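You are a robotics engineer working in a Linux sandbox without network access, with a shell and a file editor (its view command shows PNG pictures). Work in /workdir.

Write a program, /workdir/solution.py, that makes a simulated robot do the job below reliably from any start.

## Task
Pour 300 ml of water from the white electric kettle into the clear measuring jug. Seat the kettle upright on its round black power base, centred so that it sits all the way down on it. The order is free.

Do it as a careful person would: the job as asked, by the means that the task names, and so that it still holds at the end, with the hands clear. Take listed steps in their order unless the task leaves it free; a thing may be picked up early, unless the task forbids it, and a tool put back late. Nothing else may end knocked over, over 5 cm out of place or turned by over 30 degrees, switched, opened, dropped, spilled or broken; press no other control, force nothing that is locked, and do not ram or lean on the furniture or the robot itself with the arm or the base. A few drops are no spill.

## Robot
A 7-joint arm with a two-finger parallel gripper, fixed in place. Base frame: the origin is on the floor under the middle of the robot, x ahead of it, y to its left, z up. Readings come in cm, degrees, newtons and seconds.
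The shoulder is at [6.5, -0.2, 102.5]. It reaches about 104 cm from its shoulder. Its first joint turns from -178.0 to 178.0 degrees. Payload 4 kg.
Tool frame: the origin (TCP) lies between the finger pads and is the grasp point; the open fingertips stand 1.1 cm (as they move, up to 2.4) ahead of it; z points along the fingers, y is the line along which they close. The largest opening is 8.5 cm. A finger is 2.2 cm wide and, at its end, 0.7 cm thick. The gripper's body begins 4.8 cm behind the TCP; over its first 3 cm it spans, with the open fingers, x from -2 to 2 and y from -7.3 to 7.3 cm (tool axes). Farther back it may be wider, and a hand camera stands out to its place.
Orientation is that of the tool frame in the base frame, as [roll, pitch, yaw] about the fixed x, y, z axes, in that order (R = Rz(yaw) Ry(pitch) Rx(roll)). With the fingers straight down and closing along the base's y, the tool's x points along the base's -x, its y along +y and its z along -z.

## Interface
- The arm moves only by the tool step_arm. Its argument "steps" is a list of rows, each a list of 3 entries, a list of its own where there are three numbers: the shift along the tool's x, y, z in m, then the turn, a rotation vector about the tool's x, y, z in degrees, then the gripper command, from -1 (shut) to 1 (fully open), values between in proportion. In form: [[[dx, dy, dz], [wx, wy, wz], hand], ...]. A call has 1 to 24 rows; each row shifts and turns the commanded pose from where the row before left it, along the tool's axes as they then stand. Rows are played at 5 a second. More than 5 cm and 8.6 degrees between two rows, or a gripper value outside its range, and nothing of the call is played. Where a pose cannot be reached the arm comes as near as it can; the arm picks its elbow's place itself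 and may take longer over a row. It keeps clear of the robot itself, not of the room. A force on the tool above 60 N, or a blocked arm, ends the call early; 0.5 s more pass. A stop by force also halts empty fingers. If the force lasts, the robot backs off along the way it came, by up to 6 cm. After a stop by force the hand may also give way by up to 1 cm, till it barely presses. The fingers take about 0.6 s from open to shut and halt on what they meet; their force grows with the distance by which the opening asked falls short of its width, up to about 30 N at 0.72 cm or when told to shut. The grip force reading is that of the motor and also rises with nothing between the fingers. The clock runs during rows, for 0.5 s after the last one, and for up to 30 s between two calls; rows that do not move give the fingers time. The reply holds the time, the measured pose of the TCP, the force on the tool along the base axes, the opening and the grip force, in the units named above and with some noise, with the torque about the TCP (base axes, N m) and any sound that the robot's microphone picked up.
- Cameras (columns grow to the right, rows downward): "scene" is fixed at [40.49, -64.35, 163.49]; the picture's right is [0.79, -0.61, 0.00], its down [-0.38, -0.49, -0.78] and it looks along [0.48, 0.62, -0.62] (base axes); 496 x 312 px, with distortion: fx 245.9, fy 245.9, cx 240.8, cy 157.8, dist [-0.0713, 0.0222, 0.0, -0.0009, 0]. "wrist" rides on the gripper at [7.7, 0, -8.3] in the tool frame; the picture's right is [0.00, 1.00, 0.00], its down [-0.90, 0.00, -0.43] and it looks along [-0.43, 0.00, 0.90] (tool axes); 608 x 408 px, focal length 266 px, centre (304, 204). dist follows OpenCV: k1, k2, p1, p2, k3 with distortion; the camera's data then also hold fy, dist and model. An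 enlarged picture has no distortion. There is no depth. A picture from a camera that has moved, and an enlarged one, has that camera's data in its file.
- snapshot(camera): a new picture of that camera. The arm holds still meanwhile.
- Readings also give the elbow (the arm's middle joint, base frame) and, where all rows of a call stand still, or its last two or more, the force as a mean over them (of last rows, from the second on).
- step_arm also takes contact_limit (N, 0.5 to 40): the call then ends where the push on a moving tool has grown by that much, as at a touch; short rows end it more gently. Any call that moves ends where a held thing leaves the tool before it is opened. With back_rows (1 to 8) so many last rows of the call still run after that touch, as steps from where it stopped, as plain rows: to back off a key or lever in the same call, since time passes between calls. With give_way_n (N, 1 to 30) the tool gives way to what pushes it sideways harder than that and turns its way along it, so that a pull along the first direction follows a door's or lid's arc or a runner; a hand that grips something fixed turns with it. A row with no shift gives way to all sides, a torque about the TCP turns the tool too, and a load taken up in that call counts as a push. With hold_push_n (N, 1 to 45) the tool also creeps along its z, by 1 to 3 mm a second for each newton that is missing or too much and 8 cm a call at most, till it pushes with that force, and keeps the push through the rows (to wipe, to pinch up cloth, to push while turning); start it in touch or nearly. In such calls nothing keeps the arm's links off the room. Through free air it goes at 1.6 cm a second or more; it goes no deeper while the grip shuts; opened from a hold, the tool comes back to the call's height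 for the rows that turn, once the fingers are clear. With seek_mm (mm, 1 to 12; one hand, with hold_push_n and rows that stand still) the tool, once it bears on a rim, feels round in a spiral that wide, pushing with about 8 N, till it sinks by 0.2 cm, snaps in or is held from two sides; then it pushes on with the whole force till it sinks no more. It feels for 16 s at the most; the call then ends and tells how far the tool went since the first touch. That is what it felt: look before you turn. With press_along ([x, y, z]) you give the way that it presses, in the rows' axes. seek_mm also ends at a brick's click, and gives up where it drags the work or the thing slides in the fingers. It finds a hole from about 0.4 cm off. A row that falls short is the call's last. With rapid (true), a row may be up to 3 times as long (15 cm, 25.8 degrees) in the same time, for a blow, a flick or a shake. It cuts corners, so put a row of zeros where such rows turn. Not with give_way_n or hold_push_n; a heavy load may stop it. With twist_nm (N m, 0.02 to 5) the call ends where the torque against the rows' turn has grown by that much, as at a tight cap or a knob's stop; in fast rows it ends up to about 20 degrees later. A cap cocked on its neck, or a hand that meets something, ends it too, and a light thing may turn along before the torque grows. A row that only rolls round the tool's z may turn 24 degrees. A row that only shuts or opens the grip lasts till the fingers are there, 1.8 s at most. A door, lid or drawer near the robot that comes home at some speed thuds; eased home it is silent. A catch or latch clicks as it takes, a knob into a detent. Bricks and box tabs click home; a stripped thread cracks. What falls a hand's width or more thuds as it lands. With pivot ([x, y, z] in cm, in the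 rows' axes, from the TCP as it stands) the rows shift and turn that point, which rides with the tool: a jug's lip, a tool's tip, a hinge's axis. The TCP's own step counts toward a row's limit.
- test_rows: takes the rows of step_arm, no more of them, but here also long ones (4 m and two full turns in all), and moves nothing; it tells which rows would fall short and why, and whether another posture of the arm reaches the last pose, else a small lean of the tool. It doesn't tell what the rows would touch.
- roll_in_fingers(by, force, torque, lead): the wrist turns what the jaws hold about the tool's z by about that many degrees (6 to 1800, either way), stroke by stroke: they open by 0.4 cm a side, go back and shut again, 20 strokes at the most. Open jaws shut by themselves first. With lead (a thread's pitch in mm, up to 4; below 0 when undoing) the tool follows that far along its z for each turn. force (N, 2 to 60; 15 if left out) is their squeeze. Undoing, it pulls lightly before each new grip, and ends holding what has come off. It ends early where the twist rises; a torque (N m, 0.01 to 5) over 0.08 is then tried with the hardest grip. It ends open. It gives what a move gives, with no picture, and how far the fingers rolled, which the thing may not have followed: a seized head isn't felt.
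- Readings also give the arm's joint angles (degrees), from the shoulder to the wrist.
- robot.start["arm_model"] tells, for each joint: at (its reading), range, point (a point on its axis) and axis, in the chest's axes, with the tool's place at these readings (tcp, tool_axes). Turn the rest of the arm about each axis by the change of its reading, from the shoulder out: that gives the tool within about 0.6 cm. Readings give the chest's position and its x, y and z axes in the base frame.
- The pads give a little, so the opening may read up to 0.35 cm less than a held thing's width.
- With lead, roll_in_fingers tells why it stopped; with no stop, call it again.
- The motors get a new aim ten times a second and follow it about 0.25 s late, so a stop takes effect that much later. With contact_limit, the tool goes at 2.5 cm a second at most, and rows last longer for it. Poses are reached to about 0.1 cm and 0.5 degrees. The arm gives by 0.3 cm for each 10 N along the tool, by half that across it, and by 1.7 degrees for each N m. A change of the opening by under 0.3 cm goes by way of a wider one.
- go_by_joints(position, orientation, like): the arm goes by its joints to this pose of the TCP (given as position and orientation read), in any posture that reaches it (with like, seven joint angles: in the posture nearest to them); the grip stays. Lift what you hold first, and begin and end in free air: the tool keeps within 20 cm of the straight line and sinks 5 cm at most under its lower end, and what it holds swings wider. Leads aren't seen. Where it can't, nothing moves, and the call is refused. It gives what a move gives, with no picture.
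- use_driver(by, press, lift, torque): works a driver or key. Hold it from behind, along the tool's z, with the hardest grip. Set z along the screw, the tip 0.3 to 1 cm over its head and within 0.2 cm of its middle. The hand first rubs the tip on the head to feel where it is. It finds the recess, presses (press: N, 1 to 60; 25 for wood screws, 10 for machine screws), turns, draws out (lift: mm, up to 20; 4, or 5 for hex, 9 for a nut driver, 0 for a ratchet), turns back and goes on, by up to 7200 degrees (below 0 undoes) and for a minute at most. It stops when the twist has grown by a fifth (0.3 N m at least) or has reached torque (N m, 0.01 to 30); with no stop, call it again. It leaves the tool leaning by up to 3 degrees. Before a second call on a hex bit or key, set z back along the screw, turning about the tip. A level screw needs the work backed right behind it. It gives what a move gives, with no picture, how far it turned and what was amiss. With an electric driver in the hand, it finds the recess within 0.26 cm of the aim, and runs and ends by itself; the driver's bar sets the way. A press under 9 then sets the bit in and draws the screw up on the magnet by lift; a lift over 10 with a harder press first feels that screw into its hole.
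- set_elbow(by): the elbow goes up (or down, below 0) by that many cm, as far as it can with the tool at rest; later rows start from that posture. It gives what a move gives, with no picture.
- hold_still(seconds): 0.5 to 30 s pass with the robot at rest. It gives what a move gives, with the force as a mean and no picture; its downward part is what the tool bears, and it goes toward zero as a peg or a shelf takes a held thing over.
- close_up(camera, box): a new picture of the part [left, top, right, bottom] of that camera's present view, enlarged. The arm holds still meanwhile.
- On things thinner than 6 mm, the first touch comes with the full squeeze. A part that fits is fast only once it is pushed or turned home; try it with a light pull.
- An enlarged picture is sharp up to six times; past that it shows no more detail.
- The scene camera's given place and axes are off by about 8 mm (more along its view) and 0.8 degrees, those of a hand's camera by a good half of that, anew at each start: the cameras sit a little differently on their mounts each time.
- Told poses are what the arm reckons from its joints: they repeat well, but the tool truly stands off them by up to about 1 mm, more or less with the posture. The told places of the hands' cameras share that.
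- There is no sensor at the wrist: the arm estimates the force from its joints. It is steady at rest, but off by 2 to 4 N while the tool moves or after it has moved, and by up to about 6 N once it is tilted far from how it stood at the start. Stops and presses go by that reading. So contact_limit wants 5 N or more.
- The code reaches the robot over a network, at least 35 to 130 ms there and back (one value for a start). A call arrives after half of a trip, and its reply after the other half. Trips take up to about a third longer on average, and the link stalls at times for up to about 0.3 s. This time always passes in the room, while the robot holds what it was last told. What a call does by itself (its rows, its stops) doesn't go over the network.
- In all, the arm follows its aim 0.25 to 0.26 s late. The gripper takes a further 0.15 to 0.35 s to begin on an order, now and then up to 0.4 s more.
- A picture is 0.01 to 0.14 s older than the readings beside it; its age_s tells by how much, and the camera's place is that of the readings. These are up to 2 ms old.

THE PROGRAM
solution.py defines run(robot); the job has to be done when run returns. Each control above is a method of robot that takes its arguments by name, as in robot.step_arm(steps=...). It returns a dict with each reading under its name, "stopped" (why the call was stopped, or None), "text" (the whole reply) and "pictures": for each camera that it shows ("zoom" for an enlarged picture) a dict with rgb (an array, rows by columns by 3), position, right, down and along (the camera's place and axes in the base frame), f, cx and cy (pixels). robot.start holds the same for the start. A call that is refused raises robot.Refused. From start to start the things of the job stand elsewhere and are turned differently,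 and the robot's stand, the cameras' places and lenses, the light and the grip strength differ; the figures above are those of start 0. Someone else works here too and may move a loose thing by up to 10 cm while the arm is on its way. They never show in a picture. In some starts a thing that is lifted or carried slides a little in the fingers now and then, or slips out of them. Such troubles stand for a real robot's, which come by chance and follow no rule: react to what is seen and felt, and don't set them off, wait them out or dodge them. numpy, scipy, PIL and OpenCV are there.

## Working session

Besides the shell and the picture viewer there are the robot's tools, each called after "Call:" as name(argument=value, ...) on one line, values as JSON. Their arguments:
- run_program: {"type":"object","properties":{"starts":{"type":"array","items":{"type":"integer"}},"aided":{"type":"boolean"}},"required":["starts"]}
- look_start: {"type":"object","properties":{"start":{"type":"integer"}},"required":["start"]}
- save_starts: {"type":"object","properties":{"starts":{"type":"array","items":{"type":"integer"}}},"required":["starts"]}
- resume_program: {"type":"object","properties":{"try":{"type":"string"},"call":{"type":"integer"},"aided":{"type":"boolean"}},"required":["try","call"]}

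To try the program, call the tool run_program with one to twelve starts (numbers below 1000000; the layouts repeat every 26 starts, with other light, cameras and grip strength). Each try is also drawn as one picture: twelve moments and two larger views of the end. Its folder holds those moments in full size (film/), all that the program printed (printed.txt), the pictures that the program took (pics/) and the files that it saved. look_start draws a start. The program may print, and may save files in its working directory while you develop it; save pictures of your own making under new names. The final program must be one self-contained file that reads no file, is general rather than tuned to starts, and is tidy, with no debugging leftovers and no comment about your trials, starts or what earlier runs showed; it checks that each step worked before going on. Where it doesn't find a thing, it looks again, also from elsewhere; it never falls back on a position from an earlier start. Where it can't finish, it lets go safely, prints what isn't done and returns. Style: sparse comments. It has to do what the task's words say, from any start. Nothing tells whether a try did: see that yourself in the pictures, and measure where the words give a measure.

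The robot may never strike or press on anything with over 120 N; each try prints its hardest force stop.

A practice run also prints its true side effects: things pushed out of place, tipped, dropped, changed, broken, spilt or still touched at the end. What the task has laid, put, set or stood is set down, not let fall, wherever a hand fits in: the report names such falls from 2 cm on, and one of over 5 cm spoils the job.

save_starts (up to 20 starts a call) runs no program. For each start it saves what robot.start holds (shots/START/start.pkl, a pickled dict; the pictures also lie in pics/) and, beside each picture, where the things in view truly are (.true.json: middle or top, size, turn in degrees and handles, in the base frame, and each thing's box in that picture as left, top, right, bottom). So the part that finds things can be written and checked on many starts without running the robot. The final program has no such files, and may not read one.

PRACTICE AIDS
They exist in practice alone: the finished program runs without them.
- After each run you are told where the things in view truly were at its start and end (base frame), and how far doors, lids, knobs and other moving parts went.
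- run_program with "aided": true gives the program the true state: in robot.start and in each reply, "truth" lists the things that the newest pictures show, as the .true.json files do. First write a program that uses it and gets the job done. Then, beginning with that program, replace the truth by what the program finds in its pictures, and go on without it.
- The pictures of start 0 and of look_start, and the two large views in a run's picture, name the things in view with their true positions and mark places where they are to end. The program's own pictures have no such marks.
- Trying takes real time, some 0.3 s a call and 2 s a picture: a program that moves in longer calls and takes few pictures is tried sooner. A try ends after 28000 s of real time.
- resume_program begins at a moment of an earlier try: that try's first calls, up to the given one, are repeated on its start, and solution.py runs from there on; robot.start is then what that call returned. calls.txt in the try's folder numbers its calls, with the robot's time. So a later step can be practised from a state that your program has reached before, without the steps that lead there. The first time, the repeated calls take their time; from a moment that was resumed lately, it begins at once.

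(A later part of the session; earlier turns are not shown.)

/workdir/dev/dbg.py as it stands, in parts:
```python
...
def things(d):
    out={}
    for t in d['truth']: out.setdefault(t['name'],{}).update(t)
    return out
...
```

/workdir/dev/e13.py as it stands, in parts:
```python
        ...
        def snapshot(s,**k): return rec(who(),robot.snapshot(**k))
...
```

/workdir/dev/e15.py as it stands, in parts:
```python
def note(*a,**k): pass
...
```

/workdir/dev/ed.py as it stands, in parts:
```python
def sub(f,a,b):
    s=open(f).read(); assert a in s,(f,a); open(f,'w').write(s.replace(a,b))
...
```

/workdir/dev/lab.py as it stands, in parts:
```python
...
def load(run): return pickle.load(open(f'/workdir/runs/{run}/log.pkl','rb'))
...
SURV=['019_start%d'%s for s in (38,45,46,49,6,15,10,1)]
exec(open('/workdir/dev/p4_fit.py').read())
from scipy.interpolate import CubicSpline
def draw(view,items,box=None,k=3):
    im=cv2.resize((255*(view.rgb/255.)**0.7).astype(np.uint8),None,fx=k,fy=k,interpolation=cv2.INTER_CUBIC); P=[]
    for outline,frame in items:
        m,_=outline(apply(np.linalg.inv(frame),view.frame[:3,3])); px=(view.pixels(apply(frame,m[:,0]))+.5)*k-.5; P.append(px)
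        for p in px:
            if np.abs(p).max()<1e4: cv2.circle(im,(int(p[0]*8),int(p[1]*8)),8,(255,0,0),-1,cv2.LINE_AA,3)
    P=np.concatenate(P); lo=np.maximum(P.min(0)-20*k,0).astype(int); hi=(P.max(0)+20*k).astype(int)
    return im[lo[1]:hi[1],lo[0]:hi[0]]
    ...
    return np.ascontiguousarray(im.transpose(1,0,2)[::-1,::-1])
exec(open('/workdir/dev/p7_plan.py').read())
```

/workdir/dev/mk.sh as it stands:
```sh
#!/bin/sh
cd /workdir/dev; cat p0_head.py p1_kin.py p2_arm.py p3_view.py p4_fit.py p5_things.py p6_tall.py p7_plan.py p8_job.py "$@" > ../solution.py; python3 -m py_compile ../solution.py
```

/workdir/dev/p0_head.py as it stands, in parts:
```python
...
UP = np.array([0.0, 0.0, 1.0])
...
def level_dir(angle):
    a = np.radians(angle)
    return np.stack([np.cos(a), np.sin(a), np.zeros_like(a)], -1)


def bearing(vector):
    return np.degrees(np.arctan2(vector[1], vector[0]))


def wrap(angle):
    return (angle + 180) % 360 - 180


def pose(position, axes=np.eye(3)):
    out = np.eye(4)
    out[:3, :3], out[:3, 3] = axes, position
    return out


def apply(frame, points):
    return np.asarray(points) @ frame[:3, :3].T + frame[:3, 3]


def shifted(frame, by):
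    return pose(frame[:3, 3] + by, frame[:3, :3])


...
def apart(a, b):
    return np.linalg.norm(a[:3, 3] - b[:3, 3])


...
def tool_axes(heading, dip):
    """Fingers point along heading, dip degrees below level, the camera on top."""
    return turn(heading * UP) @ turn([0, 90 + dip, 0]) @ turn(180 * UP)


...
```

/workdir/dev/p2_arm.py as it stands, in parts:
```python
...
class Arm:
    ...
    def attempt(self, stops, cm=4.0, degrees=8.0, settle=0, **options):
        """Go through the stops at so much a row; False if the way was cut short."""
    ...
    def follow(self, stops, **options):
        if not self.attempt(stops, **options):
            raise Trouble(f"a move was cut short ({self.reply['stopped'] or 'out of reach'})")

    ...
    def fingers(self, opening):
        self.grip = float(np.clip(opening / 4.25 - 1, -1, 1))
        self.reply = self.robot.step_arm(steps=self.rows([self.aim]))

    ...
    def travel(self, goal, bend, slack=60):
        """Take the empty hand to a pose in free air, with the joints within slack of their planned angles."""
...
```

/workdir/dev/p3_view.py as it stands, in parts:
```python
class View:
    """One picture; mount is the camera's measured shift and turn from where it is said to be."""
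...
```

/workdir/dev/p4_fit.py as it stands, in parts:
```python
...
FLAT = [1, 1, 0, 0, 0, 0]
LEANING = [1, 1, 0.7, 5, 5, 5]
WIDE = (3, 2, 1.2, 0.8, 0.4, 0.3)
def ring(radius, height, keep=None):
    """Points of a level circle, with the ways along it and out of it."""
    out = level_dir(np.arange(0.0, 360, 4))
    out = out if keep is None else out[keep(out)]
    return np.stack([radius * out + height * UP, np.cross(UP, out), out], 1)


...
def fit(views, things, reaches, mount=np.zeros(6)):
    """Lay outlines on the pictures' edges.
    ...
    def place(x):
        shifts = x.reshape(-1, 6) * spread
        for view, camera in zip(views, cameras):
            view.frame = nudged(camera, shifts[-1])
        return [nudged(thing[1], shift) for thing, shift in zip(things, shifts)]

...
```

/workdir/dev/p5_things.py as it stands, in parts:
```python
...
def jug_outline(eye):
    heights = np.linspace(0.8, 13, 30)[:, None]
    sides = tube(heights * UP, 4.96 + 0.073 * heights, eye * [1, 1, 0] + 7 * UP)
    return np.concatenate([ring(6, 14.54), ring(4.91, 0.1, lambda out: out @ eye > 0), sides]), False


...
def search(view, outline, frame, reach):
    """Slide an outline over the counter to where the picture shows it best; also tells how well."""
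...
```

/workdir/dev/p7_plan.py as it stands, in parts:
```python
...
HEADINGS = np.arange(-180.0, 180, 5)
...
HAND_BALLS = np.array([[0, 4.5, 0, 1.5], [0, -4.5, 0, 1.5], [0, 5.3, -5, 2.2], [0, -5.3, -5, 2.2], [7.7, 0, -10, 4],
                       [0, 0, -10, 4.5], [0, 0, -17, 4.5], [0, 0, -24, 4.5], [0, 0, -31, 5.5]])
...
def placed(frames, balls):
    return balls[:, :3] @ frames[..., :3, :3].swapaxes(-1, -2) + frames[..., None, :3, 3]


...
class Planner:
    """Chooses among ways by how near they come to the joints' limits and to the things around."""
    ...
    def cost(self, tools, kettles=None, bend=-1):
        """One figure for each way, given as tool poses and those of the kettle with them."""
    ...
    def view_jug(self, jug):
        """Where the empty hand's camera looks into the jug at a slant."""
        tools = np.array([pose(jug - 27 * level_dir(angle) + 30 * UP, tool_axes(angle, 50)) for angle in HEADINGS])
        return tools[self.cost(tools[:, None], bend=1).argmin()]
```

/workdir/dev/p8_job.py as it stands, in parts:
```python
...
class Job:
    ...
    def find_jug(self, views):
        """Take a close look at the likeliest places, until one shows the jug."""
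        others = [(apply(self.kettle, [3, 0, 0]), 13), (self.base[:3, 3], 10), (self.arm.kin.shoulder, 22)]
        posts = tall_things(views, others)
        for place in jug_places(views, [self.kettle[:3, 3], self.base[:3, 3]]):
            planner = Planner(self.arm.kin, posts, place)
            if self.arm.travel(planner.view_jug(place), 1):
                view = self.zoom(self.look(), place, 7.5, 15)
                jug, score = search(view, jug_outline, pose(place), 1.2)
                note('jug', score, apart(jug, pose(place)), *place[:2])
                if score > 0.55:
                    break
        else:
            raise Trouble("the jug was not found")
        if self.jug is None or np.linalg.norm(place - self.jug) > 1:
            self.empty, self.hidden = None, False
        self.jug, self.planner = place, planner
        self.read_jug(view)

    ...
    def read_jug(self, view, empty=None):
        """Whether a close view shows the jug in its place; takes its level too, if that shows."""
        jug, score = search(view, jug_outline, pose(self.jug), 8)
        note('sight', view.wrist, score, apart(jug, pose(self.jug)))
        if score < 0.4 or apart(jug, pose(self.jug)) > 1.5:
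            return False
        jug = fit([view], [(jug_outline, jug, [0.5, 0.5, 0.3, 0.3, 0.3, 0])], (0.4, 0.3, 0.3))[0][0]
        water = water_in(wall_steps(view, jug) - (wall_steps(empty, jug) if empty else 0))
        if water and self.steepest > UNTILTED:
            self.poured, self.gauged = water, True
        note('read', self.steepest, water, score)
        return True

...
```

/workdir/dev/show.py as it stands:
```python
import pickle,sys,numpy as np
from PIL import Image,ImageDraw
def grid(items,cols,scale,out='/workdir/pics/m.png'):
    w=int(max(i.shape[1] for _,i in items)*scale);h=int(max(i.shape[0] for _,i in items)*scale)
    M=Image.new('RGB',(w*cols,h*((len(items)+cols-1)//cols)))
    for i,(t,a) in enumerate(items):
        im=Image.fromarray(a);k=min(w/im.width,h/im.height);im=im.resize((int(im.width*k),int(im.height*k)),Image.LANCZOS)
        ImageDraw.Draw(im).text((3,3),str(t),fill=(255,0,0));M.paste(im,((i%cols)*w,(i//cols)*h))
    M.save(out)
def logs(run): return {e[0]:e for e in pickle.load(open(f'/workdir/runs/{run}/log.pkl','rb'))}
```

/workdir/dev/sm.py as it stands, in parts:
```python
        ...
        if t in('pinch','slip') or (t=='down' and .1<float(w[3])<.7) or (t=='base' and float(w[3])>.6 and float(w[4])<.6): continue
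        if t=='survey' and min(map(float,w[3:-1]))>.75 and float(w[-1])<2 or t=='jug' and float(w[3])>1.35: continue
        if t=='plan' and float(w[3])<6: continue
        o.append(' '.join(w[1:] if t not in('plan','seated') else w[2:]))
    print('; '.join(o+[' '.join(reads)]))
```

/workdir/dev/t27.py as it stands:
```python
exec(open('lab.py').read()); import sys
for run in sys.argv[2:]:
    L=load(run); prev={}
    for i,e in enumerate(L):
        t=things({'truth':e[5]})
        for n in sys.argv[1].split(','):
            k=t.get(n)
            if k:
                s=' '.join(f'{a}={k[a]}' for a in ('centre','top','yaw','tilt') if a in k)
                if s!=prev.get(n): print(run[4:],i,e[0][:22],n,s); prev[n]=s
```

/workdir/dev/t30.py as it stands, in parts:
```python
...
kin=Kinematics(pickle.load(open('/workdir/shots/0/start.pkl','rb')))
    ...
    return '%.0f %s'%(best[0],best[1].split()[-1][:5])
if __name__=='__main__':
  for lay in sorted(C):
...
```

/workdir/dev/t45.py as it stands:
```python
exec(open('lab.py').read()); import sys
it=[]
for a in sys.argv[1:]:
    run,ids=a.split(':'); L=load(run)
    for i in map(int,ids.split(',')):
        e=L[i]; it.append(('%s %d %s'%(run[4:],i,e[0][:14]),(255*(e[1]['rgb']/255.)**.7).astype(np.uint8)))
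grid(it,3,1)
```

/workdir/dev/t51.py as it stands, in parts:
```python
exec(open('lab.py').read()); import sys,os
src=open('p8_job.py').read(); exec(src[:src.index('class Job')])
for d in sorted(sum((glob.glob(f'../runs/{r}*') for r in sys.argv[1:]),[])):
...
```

Call:
run_program(starts=[4,30,56,43,47,32,44,34], aided=true)

```text
start 4: the program ran to its end; ended at 82 s after 72 calls; force stops 0; side effects: none; picture: runs/037_start4/film.png
truly, at the start (base frame, cm): electric kettle middle [29.4, 39.0, 97.8], turned -88.0 degrees; measuring jug middle [31.0, 3.7, 95.2], turned -57.0 degrees; kettle base top [71.3, 14.3, 89.7], turned -96.0 degrees; kettle lid middle [29.4, 41.8, 107.9], turned to -0.0 degrees (shut 0.0, open 82.0); kettle switch middle [19.9, 36.2, 90.2], turned to -0.0 degrees (shut 0.0, open 14.0)
truly, at the end (base frame, cm): electric kettle middle [29.4, 39.0, 97.8], turned -88.0 degrees; measuring jug middle [31.0, 3.7, 95.2], turned -57.0 degrees; kettle base top [71.3, 14.3, 89.7], turned -96.0 degrees; kettle lid middle [29.4, 41.8, 107.9], turned to -0.0 degrees (shut 0.0, open 82.0)
truly, parts that move: kettle lid turns from 0 (shut) to 82 (open) degrees: -0 at the start, -0 to -0 on the way, -0 at the end; kettle switch turns from 0 (shut) to 14 (open) degrees: -0 at the start, -0 to -0 on the way, -0 at the end; kitchen scale tare button slides from 0 (shut) to 2 (open) mm: -0 at the start, -0 to -0 on the way, -0 at the end; lunch box lid turns from 0 (shut) to 105 (open) degrees: -0 at the start, -0 to -0 on the way, -0 at the end

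start 30: the program ran to its end; ended at 91 s after 70 calls; force stops 0; side effects: none; picture: runs/037_start30/film.png
truly, at the start (base frame, cm): electric kettle middle [29.4, 39.0, 97.8], turned -88.0 degrees; measuring jug middle [31.0, 3.7, 95.2], turned -57.0 degrees; kettle base top [71.3, 14.3, 89.7], turned -96.0 degrees; kettle lid middle [29.4, 41.8, 107.9], turned to -0.0 degrees (shut 0.0, open 82.0); kettle switch middle [19.9, 36.2, 90.2], turned to -0.0 degrees (shut 0.0, open 14.0)
truly, at the end (base frame, cm): electric kettle middle [29.4, 39.0, 97.8], turned -88.0 degrees; measuring jug middle [31.0, 3.7, 95.2], turned -57.0 degrees; kettle base top [71.3, 14.3, 89.7], turned -96.0 degrees; kettle lid middle [29.4, 41.8, 107.9], turned to -0.0 degrees (shut 0.0, open 82.0)
truly, parts that move: kettle lid turns from 0 (shut) to 82 (open) degrees: -0 at the start, -0 to -0 on the way, -0 at the end; kettle switch turns from 0 (shut) to 14 (open) degrees: -0 at the start, -0 to -0 on the way, -0 at the end; lunch box lid turns from 0 (shut) to 105 (open) degrees: -0 at the start, -0 to -0 on the way, -0 at the end; kitchen scale tare button slides from 0 (shut) to 2 (open) mm: -0 at the start, -0 to -0 on the way, -0 at the end; top drawer slides from 0 (shut) to 475 (open) mm: 0 at the start, 0 to 0 on the way, 0 at the end

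start 56: the program ran to its end; ended at 78 s after 70 calls; force stops 0; side effects: none; picture: runs/037_start56/film.png
truly, at the start (base frame, cm): electric kettle middle [29.4, 39.0, 97.8], turned -88.0 degrees; measuring jug middle [31.0, 3.7, 95.2], turned -57.0 degrees; kettle base top [71.3, 14.3, 89.7], turned -96.0 degrees; kettle lid middle [29.4, 41.8, 107.9], turned to -0.0 degrees (shut 0.0, open 82.0); teaspoon middle [51.0, 34.5, 88.7], turned -82.0 degrees
truly, at the end (base frame, cm): electric kettle middle [29.4, 39.0, 97.8], turned -88.0 degrees; measuring jug middle [31.0, 3.7, 95.2], turned -57.0 degrees; kettle base top [71.3, 14.3, 89.7], turned -96.0 degrees; kettle lid middle [29.4, 41.8, 107.9], turned to -0.0 degrees (shut 0.0, open 82.0)
truly, parts that move: kettle lid turns from 0 (shut) to 82 (open) degrees: -0 at the start, -0 to -0 on the way, -0 at the end; kettle switch turns from 0 (shut) to 14 (open) degrees: -0 at the start, -0 to -0 on the way, -0 at the end; lunch box lid turns from 0 (shut) to 105 (open) degrees: -0 at the start, -0 to -0 on the way, -0 at the end; kitchen scale tare button slides from 0 (shut) to 2 (open) mm: -0 at the start, -0 to -0 on the way, -0 at the end; top drawer slides from 0 (shut) to 475 (open) mm: 0 at the start, 0 to 0 on the way, 0 at the end

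start 43: the program ran to its end; ended at 91 s after 71 calls; force stops 0; side effects: none; picture: runs/037_start43/film.png
truly, at the start (base frame, cm): electric kettle middle [30.3, 29.2, 97.8], turned 87.0 degrees; measuring jug middle [29.6, 2.1, 95.2], turned -159.0 degrees; kettle base top [71.4, 20.3, 89.7], turned -72.0 degrees; kettle lid middle [30.2, 26.4, 107.9], turned to -0.0 degrees (shut 0.0, open 82.0); kettle switch middle [40.1, 31.2, 90.2], turned to -0.0 degrees (shut 0.0, open 14.0); teaspoon middle [51.0, 39.5, 88.7], turned -82.0 degrees
truly, at the end (base frame, cm): electric kettle middle [30.3, 29.2, 97.8], turned 87.0 degrees; measuring jug middle [29.6, 2.1, 95.2], turned -159.0 degrees; kettle base top [71.4, 20.3, 89.7], turned -72.0 degrees; kettle lid middle [30.2, 26.4, 107.9], turned to -0.0 degrees (shut 0.0, open 82.0)
truly, parts that move: kettle lid turns from 0 (shut) to 82 (open) degrees: -0 at the start, -0 to -0 on the way, -0 at the end; kettle switch turns from 0 (shut) to 14 (open) degrees: -0 at the start, -0 to -0 on the way, -0 at the end; lunch box lid turns from 0 (shut) to 105 (open) degrees: -0 at the start, -0 to -0 on the way, -0 at the end; kitchen scale tare button slides from 0 (shut) to 2 (open) mm: -0 at the start, -0 to -0 on the way, -0 at the end; top drawer slides from 0 (shut) to 475 (open) mm: 0 at the start, 0 to 0 on the way, 0 at the end

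start 47: the program ran to its end; ended at 106 s after 74 calls; force stops 0; side effects: none; picture: runs/037_start47/film.png
truly, at the start (base frame, cm): electric kettle middle [27.9, 34.6, 97.8], turned 93.0 degrees; measuring jug middle [30.2, 7.0, 95.2], turned 112.0 degrees; kettle base top [74.0, 20.0, 89.7], turned -90.0 degrees; kettle lid middle [28.0, 31.8, 107.9], turned to -0.0 degrees (shut 0.0, open 82.0); kettle switch middle [37.5, 37.5, 90.2], turned to -0.0 degrees (shut 0.0, open 14.0); teaspoon middle [51.0, 39.5, 88.7], turned -82.0 degrees
truly, at the end (base frame, cm): electric kettle middle [27.9, 34.6, 97.8], turned 93.0 degrees; measuring jug middle [30.2, 7.0, 95.2], turned 112.0 degrees; kettle base top [74.0, 20.0, 89.7], turned -90.0 degrees; kettle lid middle [28.0, 31.8, 107.9], turned to -0.0 degrees (shut 0.0, open 82.0)
truly, parts that move: kettle lid turns from 0 (shut) to 82 (open) degrees: -0 at the start, -0 to -0 on the way, -0 at the end; kettle switch turns from 0 (shut) to 14 (open) degrees: -0 at the start, -0 to -0 on the way, -0 at the end; kitchen scale tare button slides from 0 (shut) to 2 (open) mm: -0 at the start, -0 to -0 on the way, -0 at the end; top drawer slides from 0 (shut) to 475 (open) mm: 0 at the start, 0 to 0 on the way, 0 at the end; lunch box lid turns from 0 (shut) to 105 (open) degrees: -0 at the start, -0 to -0 on the way, -0 at the end

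start 32: the program ran to its end; ended at 85 s after 68 calls; force stops 0; side effects: none; picture: runs/037_start32/film.png
truly, at the start (base frame, cm): electric kettle middle [45.3, -3.2, 97.8], turned -142.0 degrees; measuring jug middle [24.2, -19.7, 95.2], turned 1.0 degrees; kettle base top [69.2, -47.9, 89.7], turned -127.0 degrees; kettle lid middle [47.6, -1.5, 107.9], turned to -0.0 degrees (shut 0.0, open 82.0); kettle switch middle [37.5, 2.9, 90.2], turned to -0.0 degrees (shut 0.0, open 14.0)
truly, at the end (base frame, cm): electric kettle middle [45.3, -3.2, 97.8], turned -142.0 degrees; measuring jug middle [24.2, -19.7, 95.2], turned 1.0 degrees; kettle base top [69.2, -47.9, 89.7], turned -127.0 degrees; kettle lid middle [47.6, -1.5, 107.9], turned to -0.0 degrees (shut 0.0, open 82.0)
truly, parts that move: kettle lid turns from 0 (shut) to 82 (open) degrees: -0 at the start, -0 to -0 on the way, -0 at the end; kettle switch turns from 0 (shut) to 14 (open) degrees: -0 at the start, -0 to -0 on the way, -0 at the end; lunch box lid turns from 0 (shut) to 105 (open) degrees: -0 at the start, -0 to -0 on the way, -0 at the end; kitchen scale tare button slides from 0 (shut) to 2 (open) mm: -0 at the start, -0 to -0 on the way, -0 at the end

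start 44: the program ran to its end; ended at 102 s after 76 calls; force stops 0; side effects: none; picture: runs/037_start44/film.png
truly, at the start (base frame, cm): electric kettle middle [47.0, 24.9, 97.8], turned -90.0 degrees; measuring jug middle [48.0, 3.5, 95.2], turned -90.0 degrees; kettle base top [84.0, 20.0, 89.7], turned -90.0 degrees; kettle lid middle [47.1, 27.7, 107.9], turned to -0.0 degrees (shut 0.0, open 82.0); dish cloth middle [50.9, -16.3, 89.4], its own corners [[48.8, -12.6, 88.1], [45.0, -18.3, 88.1], [58.1, -23.5, 88.1], [60.4, -4.8, 88.1]], 30% lying open; kettle switch middle [37.3, 22.5, 90.2], turned to -0.0 degrees (shut 0.0, open 14.0)
truly, at the end (base frame, cm): electric kettle middle [47.0, 24.9, 97.8], turned -90.0 degrees; measuring jug middle [48.0, 3.5, 95.2], turned -90.0 degrees; kettle base top [84.0, 20.0, 89.7], turned -90.0 degrees; kettle lid middle [47.1, 27.7, 107.9], turned to -0.0 degrees (shut 0.0, open 82.0)
truly, parts that move: kettle lid turns from 0 (shut) to 82 (open) degrees: -0 at the start, -0 to -0 on the way, -0 at the end; kettle switch turns from 0 (shut) to 14 (open) degrees: -0 at the start, -0 to -0 on the way, -0 at the end; top drawer slides from 0 (shut) to 475 (open) mm: 0 at the start, 0 to 0 on the way, 0 at the end; kitchen scale tare button slides from 0 (shut) to 2 (open) mm: -0 at the start, -0 to -0 on the way, -0 at the end; lunch box lid turns from 0 (shut) to 105 (open) degrees: -0 at the start, -0 to -0 on the way, -0 at the end

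start 34: the program ran to its end; ended at 90 s after 73 calls; force stops 0; side effects: none; picture: runs/037_start34/film.png
truly, at the start (base frame, cm): electric kettle middle [35.7, 31.6, 97.8], turned 115.0 degrees; measuring jug middle [44.6, 6.2, 95.2], turned -155.0 degrees; kettle base top [78.8, 17.7, 89.7], turned -84.0 degrees; kettle lid middle [36.8, 29.1, 107.9], turned to -0.0 degrees (shut 0.0, open 82.0); dish cloth middle [45.9, -16.3, 89.4], its own corners [[43.8, -12.6, 88.1], [40.0, -18.3, 88.1], [53.1, -23.5, 88.1], [55.4, -4.9, 88.1]], 30% lying open; kitchen scale tare button middle [62.9, -8.0, 89.9], slid to -0.0 (shut 0.0, open 0.2)
truly, at the end (base frame, cm): electric kettle middle [35.7, 31.6, 97.8], turned 115.0 degrees; measuring jug middle [44.6, 6.2, 95.2], turned -155.0 degrees; kettle base top [78.8, 17.7, 89.7], turned -84.0 degrees; kettle lid middle [36.8, 29.1, 107.9], turned to -0.0 degrees (shut 0.0, open 82.0)
truly, parts that move: kettle lid turns from 0 (shut) to 82 (open) degrees: -0 at the start, -0 to -0 on the way, -0 at the end; kitchen scale tare button slides from 0 (shut) to 2 (open) mm: -0 at the start, -0 to -0 on the way, -0 at the end; lunch box lid turns from 0 (shut) to 105 (open) degrees: -0 at the start, -0 to -0 on the way, -0 at the end; top drawer slides from 0 (shut) to 475 (open) mm: 0 at the start, 0 to 0 on the way, 0 at the end; kettle switch turns from 0 (shut) to 14 (open) degrees: -0 at the start, -0 to -0 on the way, -0 at the end
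```

```bash
cd /workdir/dev; for d in ../runs/037_*; do echo -n "${d##*t} "; sed -E 's/^[0-9]+ #[0-9]+ //; s/ go_by_joints it found no way there; nothing moved.*//; s/^joints.*/j/; s/^cand [0-9]+ ([0-9]+)\.[0-9]+ ([0-9.-]+).*/c\1:\2/; s/ +/ /g; s/\. / /g' $d/notes.txt | tr '\n' ';'; echo; done
```

```text
30 j;survey 0.94 0.98 0.36;places 1.16 1.01 0.98;c56:0.40;REFUSED;j;c41:0.19;c47:0.33;c56:0.18;c26:0.15;REFUSED;there [ 52 11 -68 96 -111 -112 -22.];REFUSED;REFUSED;REFUSED;j;back [ 51 -16 -1 69 -1 106 3.];
32 survey 0.97 0.91 0.89;places 1.50 1.04 0.98;c0:0.72;c53:0.02;c59:0.53;c79:0.27;c82:0.23;REFUSED;j;there [ 72 -21 -3 116 -115 -74 1.];j;j;back [ 55 -15 2 69 -0 105 2.];
34 REFUSED;REFUSED;survey 0.85 0.99 0.81;places 1.66 1.14 1.12;j;c0:0.67;c48:0.48;c37:0.31;c22:0.16;c43:0.14;c38:0.17;there [ 54 -22 -14 116 -118 -66 5.];j;j;back [ 69 -16 9 69 4 106 -3.];
4 j;REFUSED;survey 0.90 0.92 0.12;places 1.31 1.15 1.01;REFUSED;j;REFUSED;j;REFUSED;c56:0.36;c55:0.21;c42:0.27;c47:0.31;c26:0.14;REFUSED;there [ 53 11 -68 96 -110 -112 -22.];REFUSED;REFUSED;REFUSED;j;back [ 49 -15 -2 68 -2 106 4.];
43 survey 0.85 0.99 0.45;places 1.47 1.16 1.07;REFUSED;j;REFUSED;j;REFUSED;c53:0.37;c46:0.27;REFUSED;c58:0.18;c19:0.15;j;there [ 73 -21 -3 116 -115 -74 2.];j;j;back [ 65 -16 7 69 3 106 -1.];
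44 j;survey 0.89 0.99 0.41;places 1.73 1.02 0.99;j;c0:0.60;c40:0.30;c20:0.20;c47:0.38;c45:0.05;c38:0.16;j;there [ 72 -21 -3 116 -115 -74 2.];j;j;back [ 53 -15 1 68 -1 106 3.];
47 survey 0.78 0.98 0.46;places 1.58 1.11 1.06;j;c0:0.57;c44:0.26;c54:0.41;c22:0.15;c62:0.04;c52:0.04;j;there [ 73 -21 -3 116 -114 -74 1.];j;j;back [ 65 -16 7 69 2 105 -1.];
56 j;survey 0.91 0.98 0.27;places 1.65 1.07 1.01;REFUSED;j;REFUSED;c56:0.34;c56:0.19;c41:0.26;c26:0.11;c58:0.22;REFUSED;there [ 56 11 -65 96 -111 -112 -23.];REFUSED;REFUSED;REFUSED;j;back [ 50 -15 -1 68 -2 106 4.];
```

```bash
cd /workdir/dev; grep -h REFUSED ../runs/037_start56/notes.txt | cut -c1-160; cat > t53.py <<'E'
exec(open('lab.py').read()); import sys,os
it=[]
def parts(view,jug):
    out=[]
    for name,ol in (('rim',lambda e:(ring(6,14.54),False)),('foot',lambda e:(ring(4.91,.1,lambda o:o@e>0),False)),('L',lambda e:(jug_outline(e)[0][-60:-30],False)),('R',lambda e:(jug_outline(e)[0][-30:],False))):
        out.append(search(view,ol,shifted(jug,[.01,.01,0]),.01)[1])
    return out
for d in sorted(glob.glob('../runs/037*')):
    L=load(d.split('/')[-1]); J=pickle.load(open(d+'/job.pkl','rb'))
    for l in open(d+'/notes.txt'):
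        w=l.split()
        if w[2]!='cand' or float(w[5])<.36: continue
        V=View(L[int(w[3])][1],True,J['wrist_mount']); P=pose([float(w[6]),float(w[7]),88]); jug,sc=search(V,jug_outline,P,1.2)
        (j2,),(sh,),_=fit([V],[(jug_outline,jug,[.5,.5,.3,.3,.3,0])],(.4,.3,.2))
        print(d[12:],w[4],w[5],'share %.2f'%sh,np.round(parts(V,j2),2),w[6:8])
        if float(w[5])>.47: it.append((d[12:]+' '+w[5],draw(V,[(jug_outline,j2)],k=1)))
grid(it,6,.6)
E
python3 t53.py
```

```text
25 #13 REFUSED go_by_joints it found no way there; nothing moved [ 114.    5.    0.   90.   22.  119. -145.] [ 10. -21. -16.  88. -20.  67.  18.]
37 #13 REFUSED go_by_joints it found no way there; nothing moved [ 114.    5.    0.   90.   22.  119. -145.] [ 60.  -8. -10.  89.   0.  93. -63.]
65 #23 REFUSED go_by_joints it found no way there; nothing moved [ 111.    4.    0.   97. -118. -102.  -17.] [  56.   11.  -65.   96. -111. -112.  -23.]
65 #23 REFUSED go_by_joints it found no way there; nothing moved [ 120.   12.    0.   62. -111.  -35.  -23.] [  56.   11.  -65.   96. -111. -112.  -23.]
65 #23 REFUSED go_by_joints it found no way there; nothing moved [  88.   11.  -32.   79. -111.  -74.  -23.] [  56.   11.  -65.   96. -111. -112.  -23.]
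65 #23 REFUSED go_by_joints it found no way there; nothing moved [  72.   11.  -49.   87. -111.  -93.  -23.] [  56.   11.  -65.   96. -111. -112.  -23.]
start30 56.62 0.40 share 0.50 [0.27 0.57 0.53 0.55] ['83.61', '-14.05']
start32 0.28 0.72 share 0.85 [0.5  0.82 0.92 0.81] ['22.56', '-19.57']
start32 59.21 0.53 share 0.49 [0.53 0.19 0.69 0.89] ['49.85', '-72.40']
start34 0.22 0.67 share 0.83 [0.66 0.59 0.96 0.77] ['46.06', '6.69']
start34 48.73 0.48 share 0.57 [0.54 0.34 0.37 0.66] ['91.74', '-9.66']
start4 56.20 0.36 share 0.50 [0.27 0.51 0.29 0.52] ['83.47', '-13.17']
start43 53.60 0.37 share 0.44 [0.2  0.51 0.12 0.88] ['83.38', '-8.32']
start44 0.25 0.60 share 0.79 [0.57 0.93 0.38 0.93] ['47.95', '5.15']
start44 47.35 0.38 share 0.56 [0.32 0.68 0.27 0.37] ['93.44', '-8.40']
start47 0.11 0.57 share 0.80 [0.63 0.61 0.23 0.89] ['30.62', '5.74']
start47 54.61 0.41 share 0.53 [0.32 0.51 0.87 0.58] ['83.42', '-8.64']
```

View /workdir/pics/m.png

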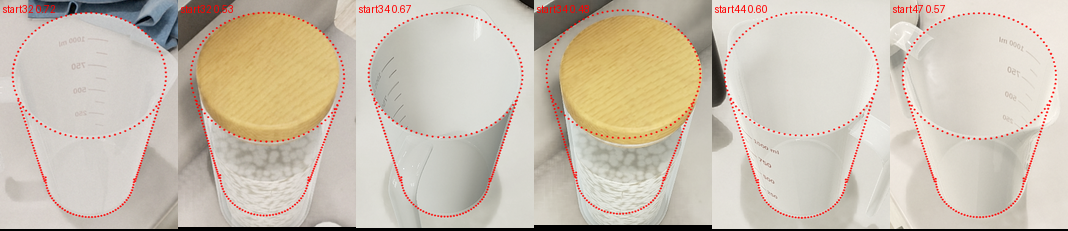

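```bash
cd /workdir/dev; cat > t50.py <<'E'
src=open('t30.py').read(); exec(src[:src.index("if __name__")])
for d,h,dip in ((26,25,55),(24,28,55),(24,28,42),(20,28,55),(20,28,45),(16,28,55),(16,28,48),(20,28,62),(12,28,55)):
    o=[]
    for r in (19,22,25,30,40,60,85):
        J=kin.shoulder*[1,1,0]+r*level_dir(10)+88*UP; P=Planner(kin,np.zeros((0,3)),J)
        tools=np.array([pose(J-d*level_dir(a)+h*UP,tool_axes(a,dip)) for a in HEADINGS]); c=P.cost(tools[:,None],bend=1); i=c.argmin()
        o.append('%.1f/%d'%(c[i],wrap(HEADINGS[i]-10)))
    cam=apply(tools[i],[7.7,0,-8.3]); el=lambda z,dr:np.degrees(np.arctan2(cam[2]-88-z,np.linalg.norm(cam[:2]-J[:2])+dr))
    print(d,h,dip,'slant %.0f'%el(4,0),'up %.0f..%.0f'%(dip+25.5-el(0,-5),dip+25.5-el(14.5,6)),'low %.0f'%(placed(tools[i],HAND_BALLS)[:,2]-HAND_BALLS[:,3]).min(),*o)
E
python3 t50.py
```

```text
26 25 55 slant 53 up 19..45 low 112 5.5/-50 4.7/50 3.8/-50 2.4/-45 0.2/-35 0.0/-50 0.0/-40
24 28 55 slant 57 up 14..40 low 114 108.6/-50 107.4/-50 6.2/50 4.2/-45 0.6/-35 0.0/-50 0.0/-35
24 28 42 slant 55 up 5..29 low 114 112.9/45 111.4/-45 109.8/-45 106.9/-45 1.7/-35 0.0/-50 0.0/-40
20 28 55 slant 62 up 9..35 low 114 107.7/-55 106.5/-55 5.2/50 3.0/-45 0.0/-25 0.0/-50 0.0/-30
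20 28 45 slant 60 up 2..27 low 114 110.7/50 109.2/-50 107.5/-50 4.8/45 0.3/-30 0.0/-50 0.0/-40
16 28 55 slant 68 up 4..30 low 114 106.9/60 5.5/-55 4.1/-55 1.8/-45 0.0/-45 0.0/-55 0.0/-25
16 28 48 slant 66 up -1..25 low 114 108.7/60 107.1/-55 5.5/-50 2.8/-45 0.0/-40 0.0/-55 0.0/-30
20 28 62 slant 64 up 15..41 low 114 5.6/-60 4.7/60 3.7/55 2.0/45 0.0/-35 0.0/-50 0.0/-25
12 28 55 slant 73 up -2..24 low 114 6.0/-65 4.4/-55 2.9/50 0.0/0 0.0/-55 0.0/-55 0.0/-15
```

```bash
cd /workdir/dev; python3 - <<'E'
from ed import *
sub('p7_plan.py',"pose(jug - 27 * level_dir(angle) + 30 * UP, tool_axes(angle, 50))","pose(jug - 21 * level_dir(angle) + 27 * UP, tool_axes(angle, 60))")
sub('p8_job.py','''                jug, score = search(view, jug_outline, pose(place), 1.2)
                note('jug', score, apart(jug, pose(place)), *place[:2])
                if score > 0.55:
''','''                (jug,), (share,), _ = fit([view], [(jug_outline, pose(place), NEARLY)], (0.8, 0.4, 0.3, 0.2))
                note('jug', share, apart(jug, pose(place)))
                if share > 0.66:
''')
sub('p8_job.py',"(jug_outline, jug, [0.5, 0.5, 0.3, 0.3, 0.3, 0])","(jug_outline, jug, NEARLY)")
sub('p4_fit.py',"LEANING =","NEARLY = [0.5, 0.5, 0.3, 0.3, 0.3, 0]\nLEANING =")
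sub('sm.py',"t=='jug' and float(w[3])>1.35","t=='jug' and float(w[3])>.74 or t=='places' and float(w[3])>1.3 or t=='fault' or t=='joints' or t=='read' and w[3]=='65.00'")
sub('sm.py',"o.append(' '.join(w[1:]","o.append(w[1]+'R' if t=='REFUSED' else ' '.join(w[1:]")
exec(open('lab.py').read())
for r in ('034_start19','033_start19','036_start20'):
    L=load(r); print(r,len(L),[e[0][:8] for e in L[12:20]])
    t=[x for e in L[:20] for x in (e[5] or []) if 'kettle base' in x['name'] or x['name']=='kitchen scale']; seen=set()
    for x in t:
        k=(x['name'],'top' in x)
        if k not in seen: seen.add(k); print({a:b for a,b in x.items() if a in('name','centre','top','yaw','tilt','corners','top_z')})
E
cat e15.py | head -30; python3 t45.py 033_start19:8,13,14
```

```text
def note(*a,**k): pass
def run(robot):
    J=Job(robot); A=J.arm; b=np.array(things(robot.start)['kettle base']['top']); out=[]
    a0=bearing(b-A.kin.shoulder)
    def see(tag):
        f=robot.hold_still(seconds=.5)['mean force']; r=robot.snapshot(camera='wrist'); t=things(r); k=t['kettle base']; out.append(r['pictures']['wrist'])
        print(tag,np.round(A.reply['position'],1),np.round(f),k['top'],k['yaw'],k.get('tilt'),t.get('kettle base cord',{}).get('corners'))
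    ax=tool_axes(a0,50); spot=b+[1,-2,0]; X=np.array([1.,0,0])
    A.fingers(0)
    A.travel(pose(spot+16*UP-8*level_dir(a0),ax),1); A.raise_elbow()
    A.follow([pose(spot+5*UP,ax)],cm=2)
    A.attempt([pose(spot-.5*UP,ax)],cm=.3,contact_limit=6); A.follow([shifted(A.aim,.25*UP)]); see('touch')
    for i in range(6):
        A.attempt([shifted(A.aim,.8*X)],cm=.4); see('push')
    A.follow([shifted(A.aim,-2*X),shifted(A.aim,4*UP-2*X),pose(spot+16*UP-8*level_dir(a0),ax)],cm=2); robot.hold_still(seconds=2); see('end')
    pickle.dump(out,open('z.pkl','wb'))Traceback (most recent call last):
  File "<stdin>", line 16, in <module>
  File "<string>", line 5, in load
FileNotFoundError: [Errno 2] No such file or directory: '/workdir/runs/034_start19/log.pkl'
Traceback (most recent call last):
  File "/workdir/dev/t45.py", line 4, in <module>
    run,ids=a.split(':'); L=load(run)
                            ~~~~^^^^^
  File "<string>", line 5, in load
FileNotFoundError: [Errno 2] No such file or directory: '/workdir/runs/033_start19/log.pkl'
```

View /workdir/pics/m.png

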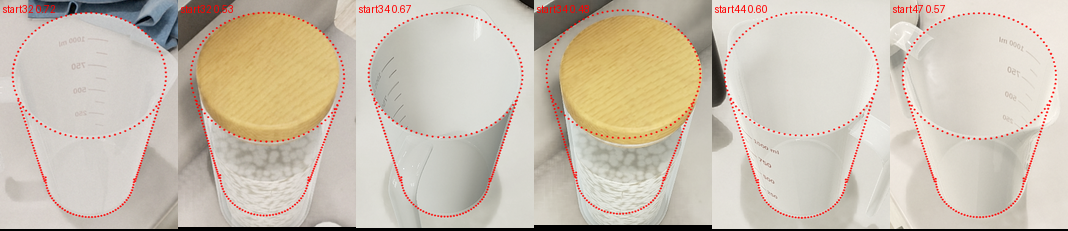

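```bash
cd /workdir/dev; ls ../runs/03[1-4]_start19 | tr '\n' ' '; cut -c1-230 ../runs/033_start19/printed.txt | head -9; python3 - <<'E'
exec(open('lab.py').read())
for r in ('031_start19','036_start20'):
    L=load(r); print(r,len(L))
    t=[x for e in L[:30] for x in (e[5] or []) if 'kettle base' in x['name'] or x['name']=='kitchen scale']; seen=set()
    for x in t:
        k=(x['name'],'top' in x)
        if k not in seen: seen.add(k); print({a:b for a,b in x.items() if a in('name','centre','top','yaw','tilt','corners','top_z')})
z=pickle.load(open('../runs/034_start19/z.pkl','rb'))
grid([(i,(255*(z[i]['rgb']/255.)**.6).astype(np.uint8)) for i in (0,-1)],2,1)
E
```

```text
../runs/031_start19: calls.txt film film.png job.pkl log.pkl notes.txt pics printed.txt solution.py  ../runs/032_start19: calls.txt film film.png pics printed.txt solution.py z.pkl  ../runs/033_start19: calls.txt film film.png pics printed.txt solution.py z.pkl  ../runs/034_start19: calls.txt film film.png pics printed.txt solution.py z.pkl True
hover [ 72.5   5.4 106. ] [-1.  0.  2.] [82.7, 0.8, 90.0] -114.0 2 [65.9, -12.8, 88.9]
False
touch [80.6  5.4 92.3] [1. 1. 3.] [82.8, 0.7, 90.0] -115.0 3 [65.9, -12.8, 88.9]
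drag [80.   6.5 92.3] [-1.  0.  2.] [82.8, 0.8, 90.0] -115.0 3 [65.9, -12.8, 88.9]
drag [79.5  7.5 92.3] [-1.  0.  2.] [82.8, 0.8, 90.0] -115.0 3 [65.9, -12.8, 88.9]
drag [79.1  8.6 92.3] [ 1. -2.  4.] [82.5, 1.3, 90.0] -116.0 3 [65.9, -12.8, 88.9]
drag [78.5  9.7 92.4] [ 0. -2.  5.] [81.7, 2.3, 90.0] -118.0 3 [65.9, -12.8, 88.9]
end [ 72.5   5.3 106. ] [-0.  2.  2.] [82.4, 1.4, 90.0] -120.0 3 [65.9, -12.8, 88.9]
031_start19 120
{'name': 'kettle base', 'top': [82.7, 0.8, 90.0], 'yaw': -114.0}
{'name': 'kitchen scale', 'centre': [65.9, -12.8, 88.9], 'yaw': -88.0, 'tilt': 0}
{'name': 'kettle base plug', 'centre': [91.9, -7.0, 97.5], 'yaw': -90.0, 'tilt': 90}
{'name': 'kettle base', 'centre': [82.7, 0.8, 89.5], 'yaw': -114.0, 'tilt': 2}
{'name': 'kettle base cord', 'centre': [89.5, -4.3, 90.2], 'corners': [[90.8, -7.2, 91.0], [89.2, -0.2, 89.6], [88.4, -0.4, 90.8], [90.3, -7.4, 89.0]], 'top_z': 94.5}
036_start20 62
{'name': 'kettle base', 'top': [87.1, 8.5, 90.6], 'yaw': 125.0}
{'name': 'kettle base', 'centre': [87.1, 8.4, 90.1], 'yaw': 125.0, 'tilt': 7}
{'name': 'kettle base plug', 'centre': [96.9, 3.0, 97.5], 'yaw': -90.0, 'tilt': 90}
{'name': 'kettle base cord', 'centre': [88.4, 4.3, 90.2], 'corners': [[95.9, 3.2, 93.9], [78.7, 6.0, 90.1], [78.3, 5.8, 90.7], [95.8, 3.0, 94.5]], 'top_z': 94.5}
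{'name': 'kitchen scale', 'centre': [70.2, -3.4, 88.9], 'yaw': -89.0, 'tilt': 0}
```

View /workdir/pics/m.png

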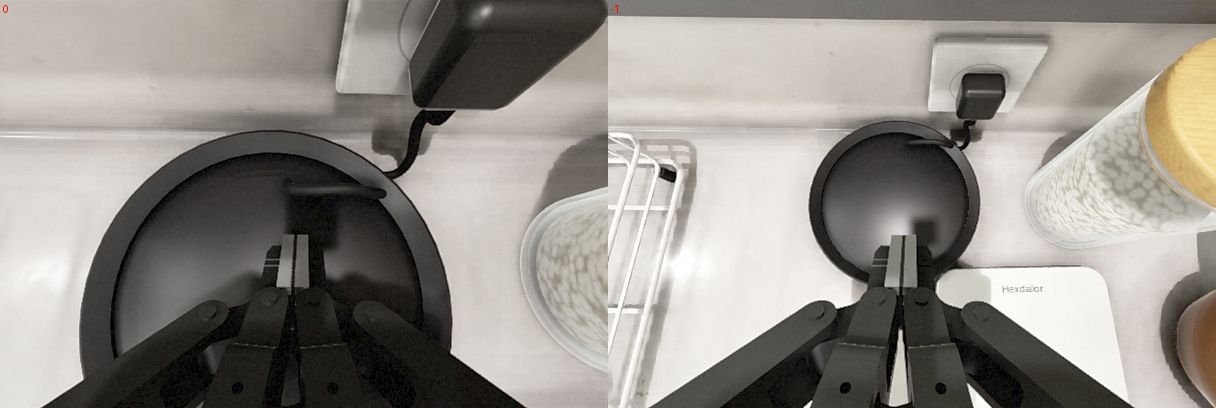

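```bash
cd /workdir/dev; cut -c1-200 ../runs/034_start19/printed.txt | head -9; grep -E "seated|down" ../runs/031_start19/notes.txt | head -6;  python3 t27.py "kettle base" 031_start19 | cut -c9-120 | tail -4; python3 - <<'E'
exec(open('lab.py').read())
z=pickle.load(open('../runs/034_start19/z.pkl','rb'))
grid([(i,(255*(z[i]['rgb'][100:300,220:460]/255.)**.5).astype(np.uint8)) for i in (0,3,4,5,6)],5,1.3)
E
```

```text
touch [83.6 -1.  92.8] [0. 1. 2.] [82.8, 0.5, 90.0] -117.0 3 [[90.7, -7.5, 90.4], [89.2, -0.5, 89.7], [88.3, -0.7, 90.8], [88.7, -6.4, 89.8]]
push [84.4 -1.1 92.8] [-1.  1.  2.] [82.8, 0.5, 90.0] -117.0 3 [[90.7, -7.5, 90.4], [89.2, -0.5, 89.7], [88.3, -0.7, 90.8], [88.7, -6.4, 89.8]]
push [85.3 -1.1 92.8] [-2.  0.  2.] [82.8, 0.5, 90.0] -117.0 3 [[90.8, -7.5, 90.4], [89.7, -0.9, 89.1], [88.3, -0.8, 90.8], [88.7, -6.4, 89.8]]
push [86.  -1.1 92.8] [-2.  1.  1.] [83.0, 0.4, 90.0] -118.0 3 [[90.8, -7.6, 90.4], [89.9, -1.0, 89.1], [88.4, -0.9, 90.8], [88.8, -6.6, 89.7]]
push [86.8 -1.1 92.8] [-2.  0.  2.] [83.8, 0.3, 90.0] -118.0 2 [[90.8, -7.7, 89.7], [90.6, -1.1, 89.1], [89.4, -0.7, 90.3], [89.1, -6.3, 90.0]]
push [87.5 -1.2 92.9] [-6.  1.  3.] [84.1, 0.2, 90.0] -118.0 2 [[91.0, -1.1, 89.1], [89.8, -0.8, 90.3], [89.4, -6.4, 89.9], [90.9, -7.7, 89.7]]
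push [88.6 -1.2 93.6] [-2.  1.  7.] [84.0, 1.2, 89.9] -106.0 2 [[91.3, -6.7, 90.3], [91.2, 0.4, 89.0], [90.5, 0.6, 90.4], [90.9, -7.0, 94.4]]
end [ 75.7  -1.1 105.9] [0. 2. 2.] [83.8, 0.5, 90.0] -111.0 2 [[91.0, -7.6, 89.6], [90.8, -0.8, 89.0], [90.2, -0.6, 90.4], [90.8, -7.5, 88.9]]
209 #32 down 0.90 -2.20 8.80
218 #37 seated 0.86 0.29 -0.00 0.93 9.22 | r 1 0 0 s 0.0 0.2 0.1
264 #44 down 1.50 -1.43 8.80
273 #49 seated 0.88 0.58 0.34 0.77 9.02 | r 1 0 0 s 0.0 0.2 0.1
318 #57 down 0.60 -6.66 4.00
326 #62 seated 0.88 0.13 0.46 0.87 8.96 | r 1 0 0 s 0.0 0.2 0.1
78 see_held/seat kettle base centre=[84.1, 0.4, 89.5] top=[84.0, 0.4, 90.0] yaw=-115.0 tilt=2
80 withdraw/set_down/put_ kettle base centre=[84.0, 0.3, 89.4] top=[84.0, 0.4, 90.0] yaw=-115.0 tilt=2
81 withdraw/set_down/put_ kettle base centre=[84.0, 0.3, 89.5] top=[84.0, 0.3, 90.0] yaw=-115.0 tilt=2
85 survey kettle base top=[84.0, 0.3, 90.0] yaw=-115.0
```

View /workdir/pics/m.png

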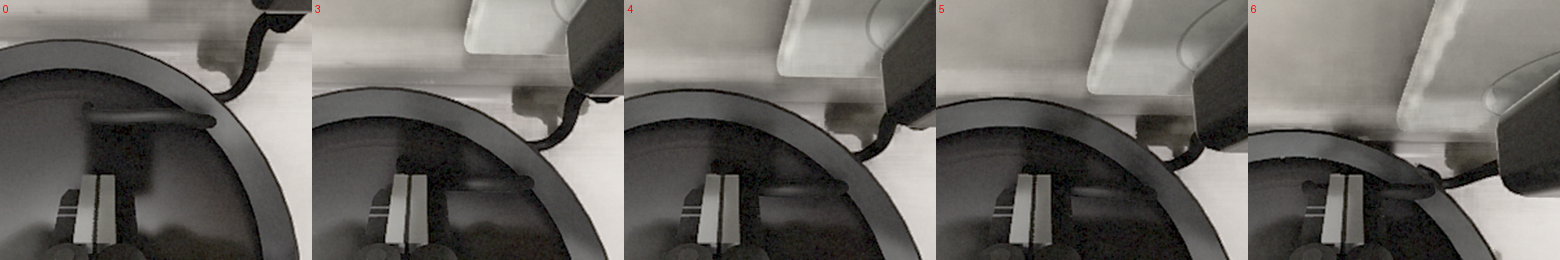

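```bash
cd /workdir/dev; cat > e15.py <<'E'

def note(*a,**k): pass
def run(robot):
    J=Job(robot); A=J.arm; b=np.array(things(robot.start)['kettle base']['top']); out=[]
    a0=bearing(b-A.kin.shoulder)
    def see(tag):
        f=robot.hold_still(seconds=.5)['mean force']; r=robot.snapshot(camera='wrist'); t=things(r); k=t['kettle base']; out.append(r['pictures']['wrist'])
        print(tag,np.round(f),k['top'],k['yaw'],k.get('tilt'))
    D=level_dir(120 if b[1]>10 else 90 if b[1]>5 else 130)
    ax=tool_axes(a0,55); spot=b+4.5*D
    A.fingers(0)
    A.travel(pose(spot+16*UP-8*level_dir(a0),ax),1)
    A.follow([pose(spot+5*UP,ax)],cm=2)
    A.attempt([pose(spot-1.5*UP,ax)],cm=.3,contact_limit=7); see('touch')
    for i in range(3):
        A.attempt([shifted(A.aim,1.8*D)],cm=.4); see('drag')
    A.follow([shifted(A.aim,4*UP),pose(spot+16*UP-8*level_dir(a0),ax)],cm=2); robot.hold_still(seconds=3); see('end')
    pickle.dump(out,open('z.pkl','wb'))
E
./mk.sh dbg.py e15.py
```

```text
(no output)
```

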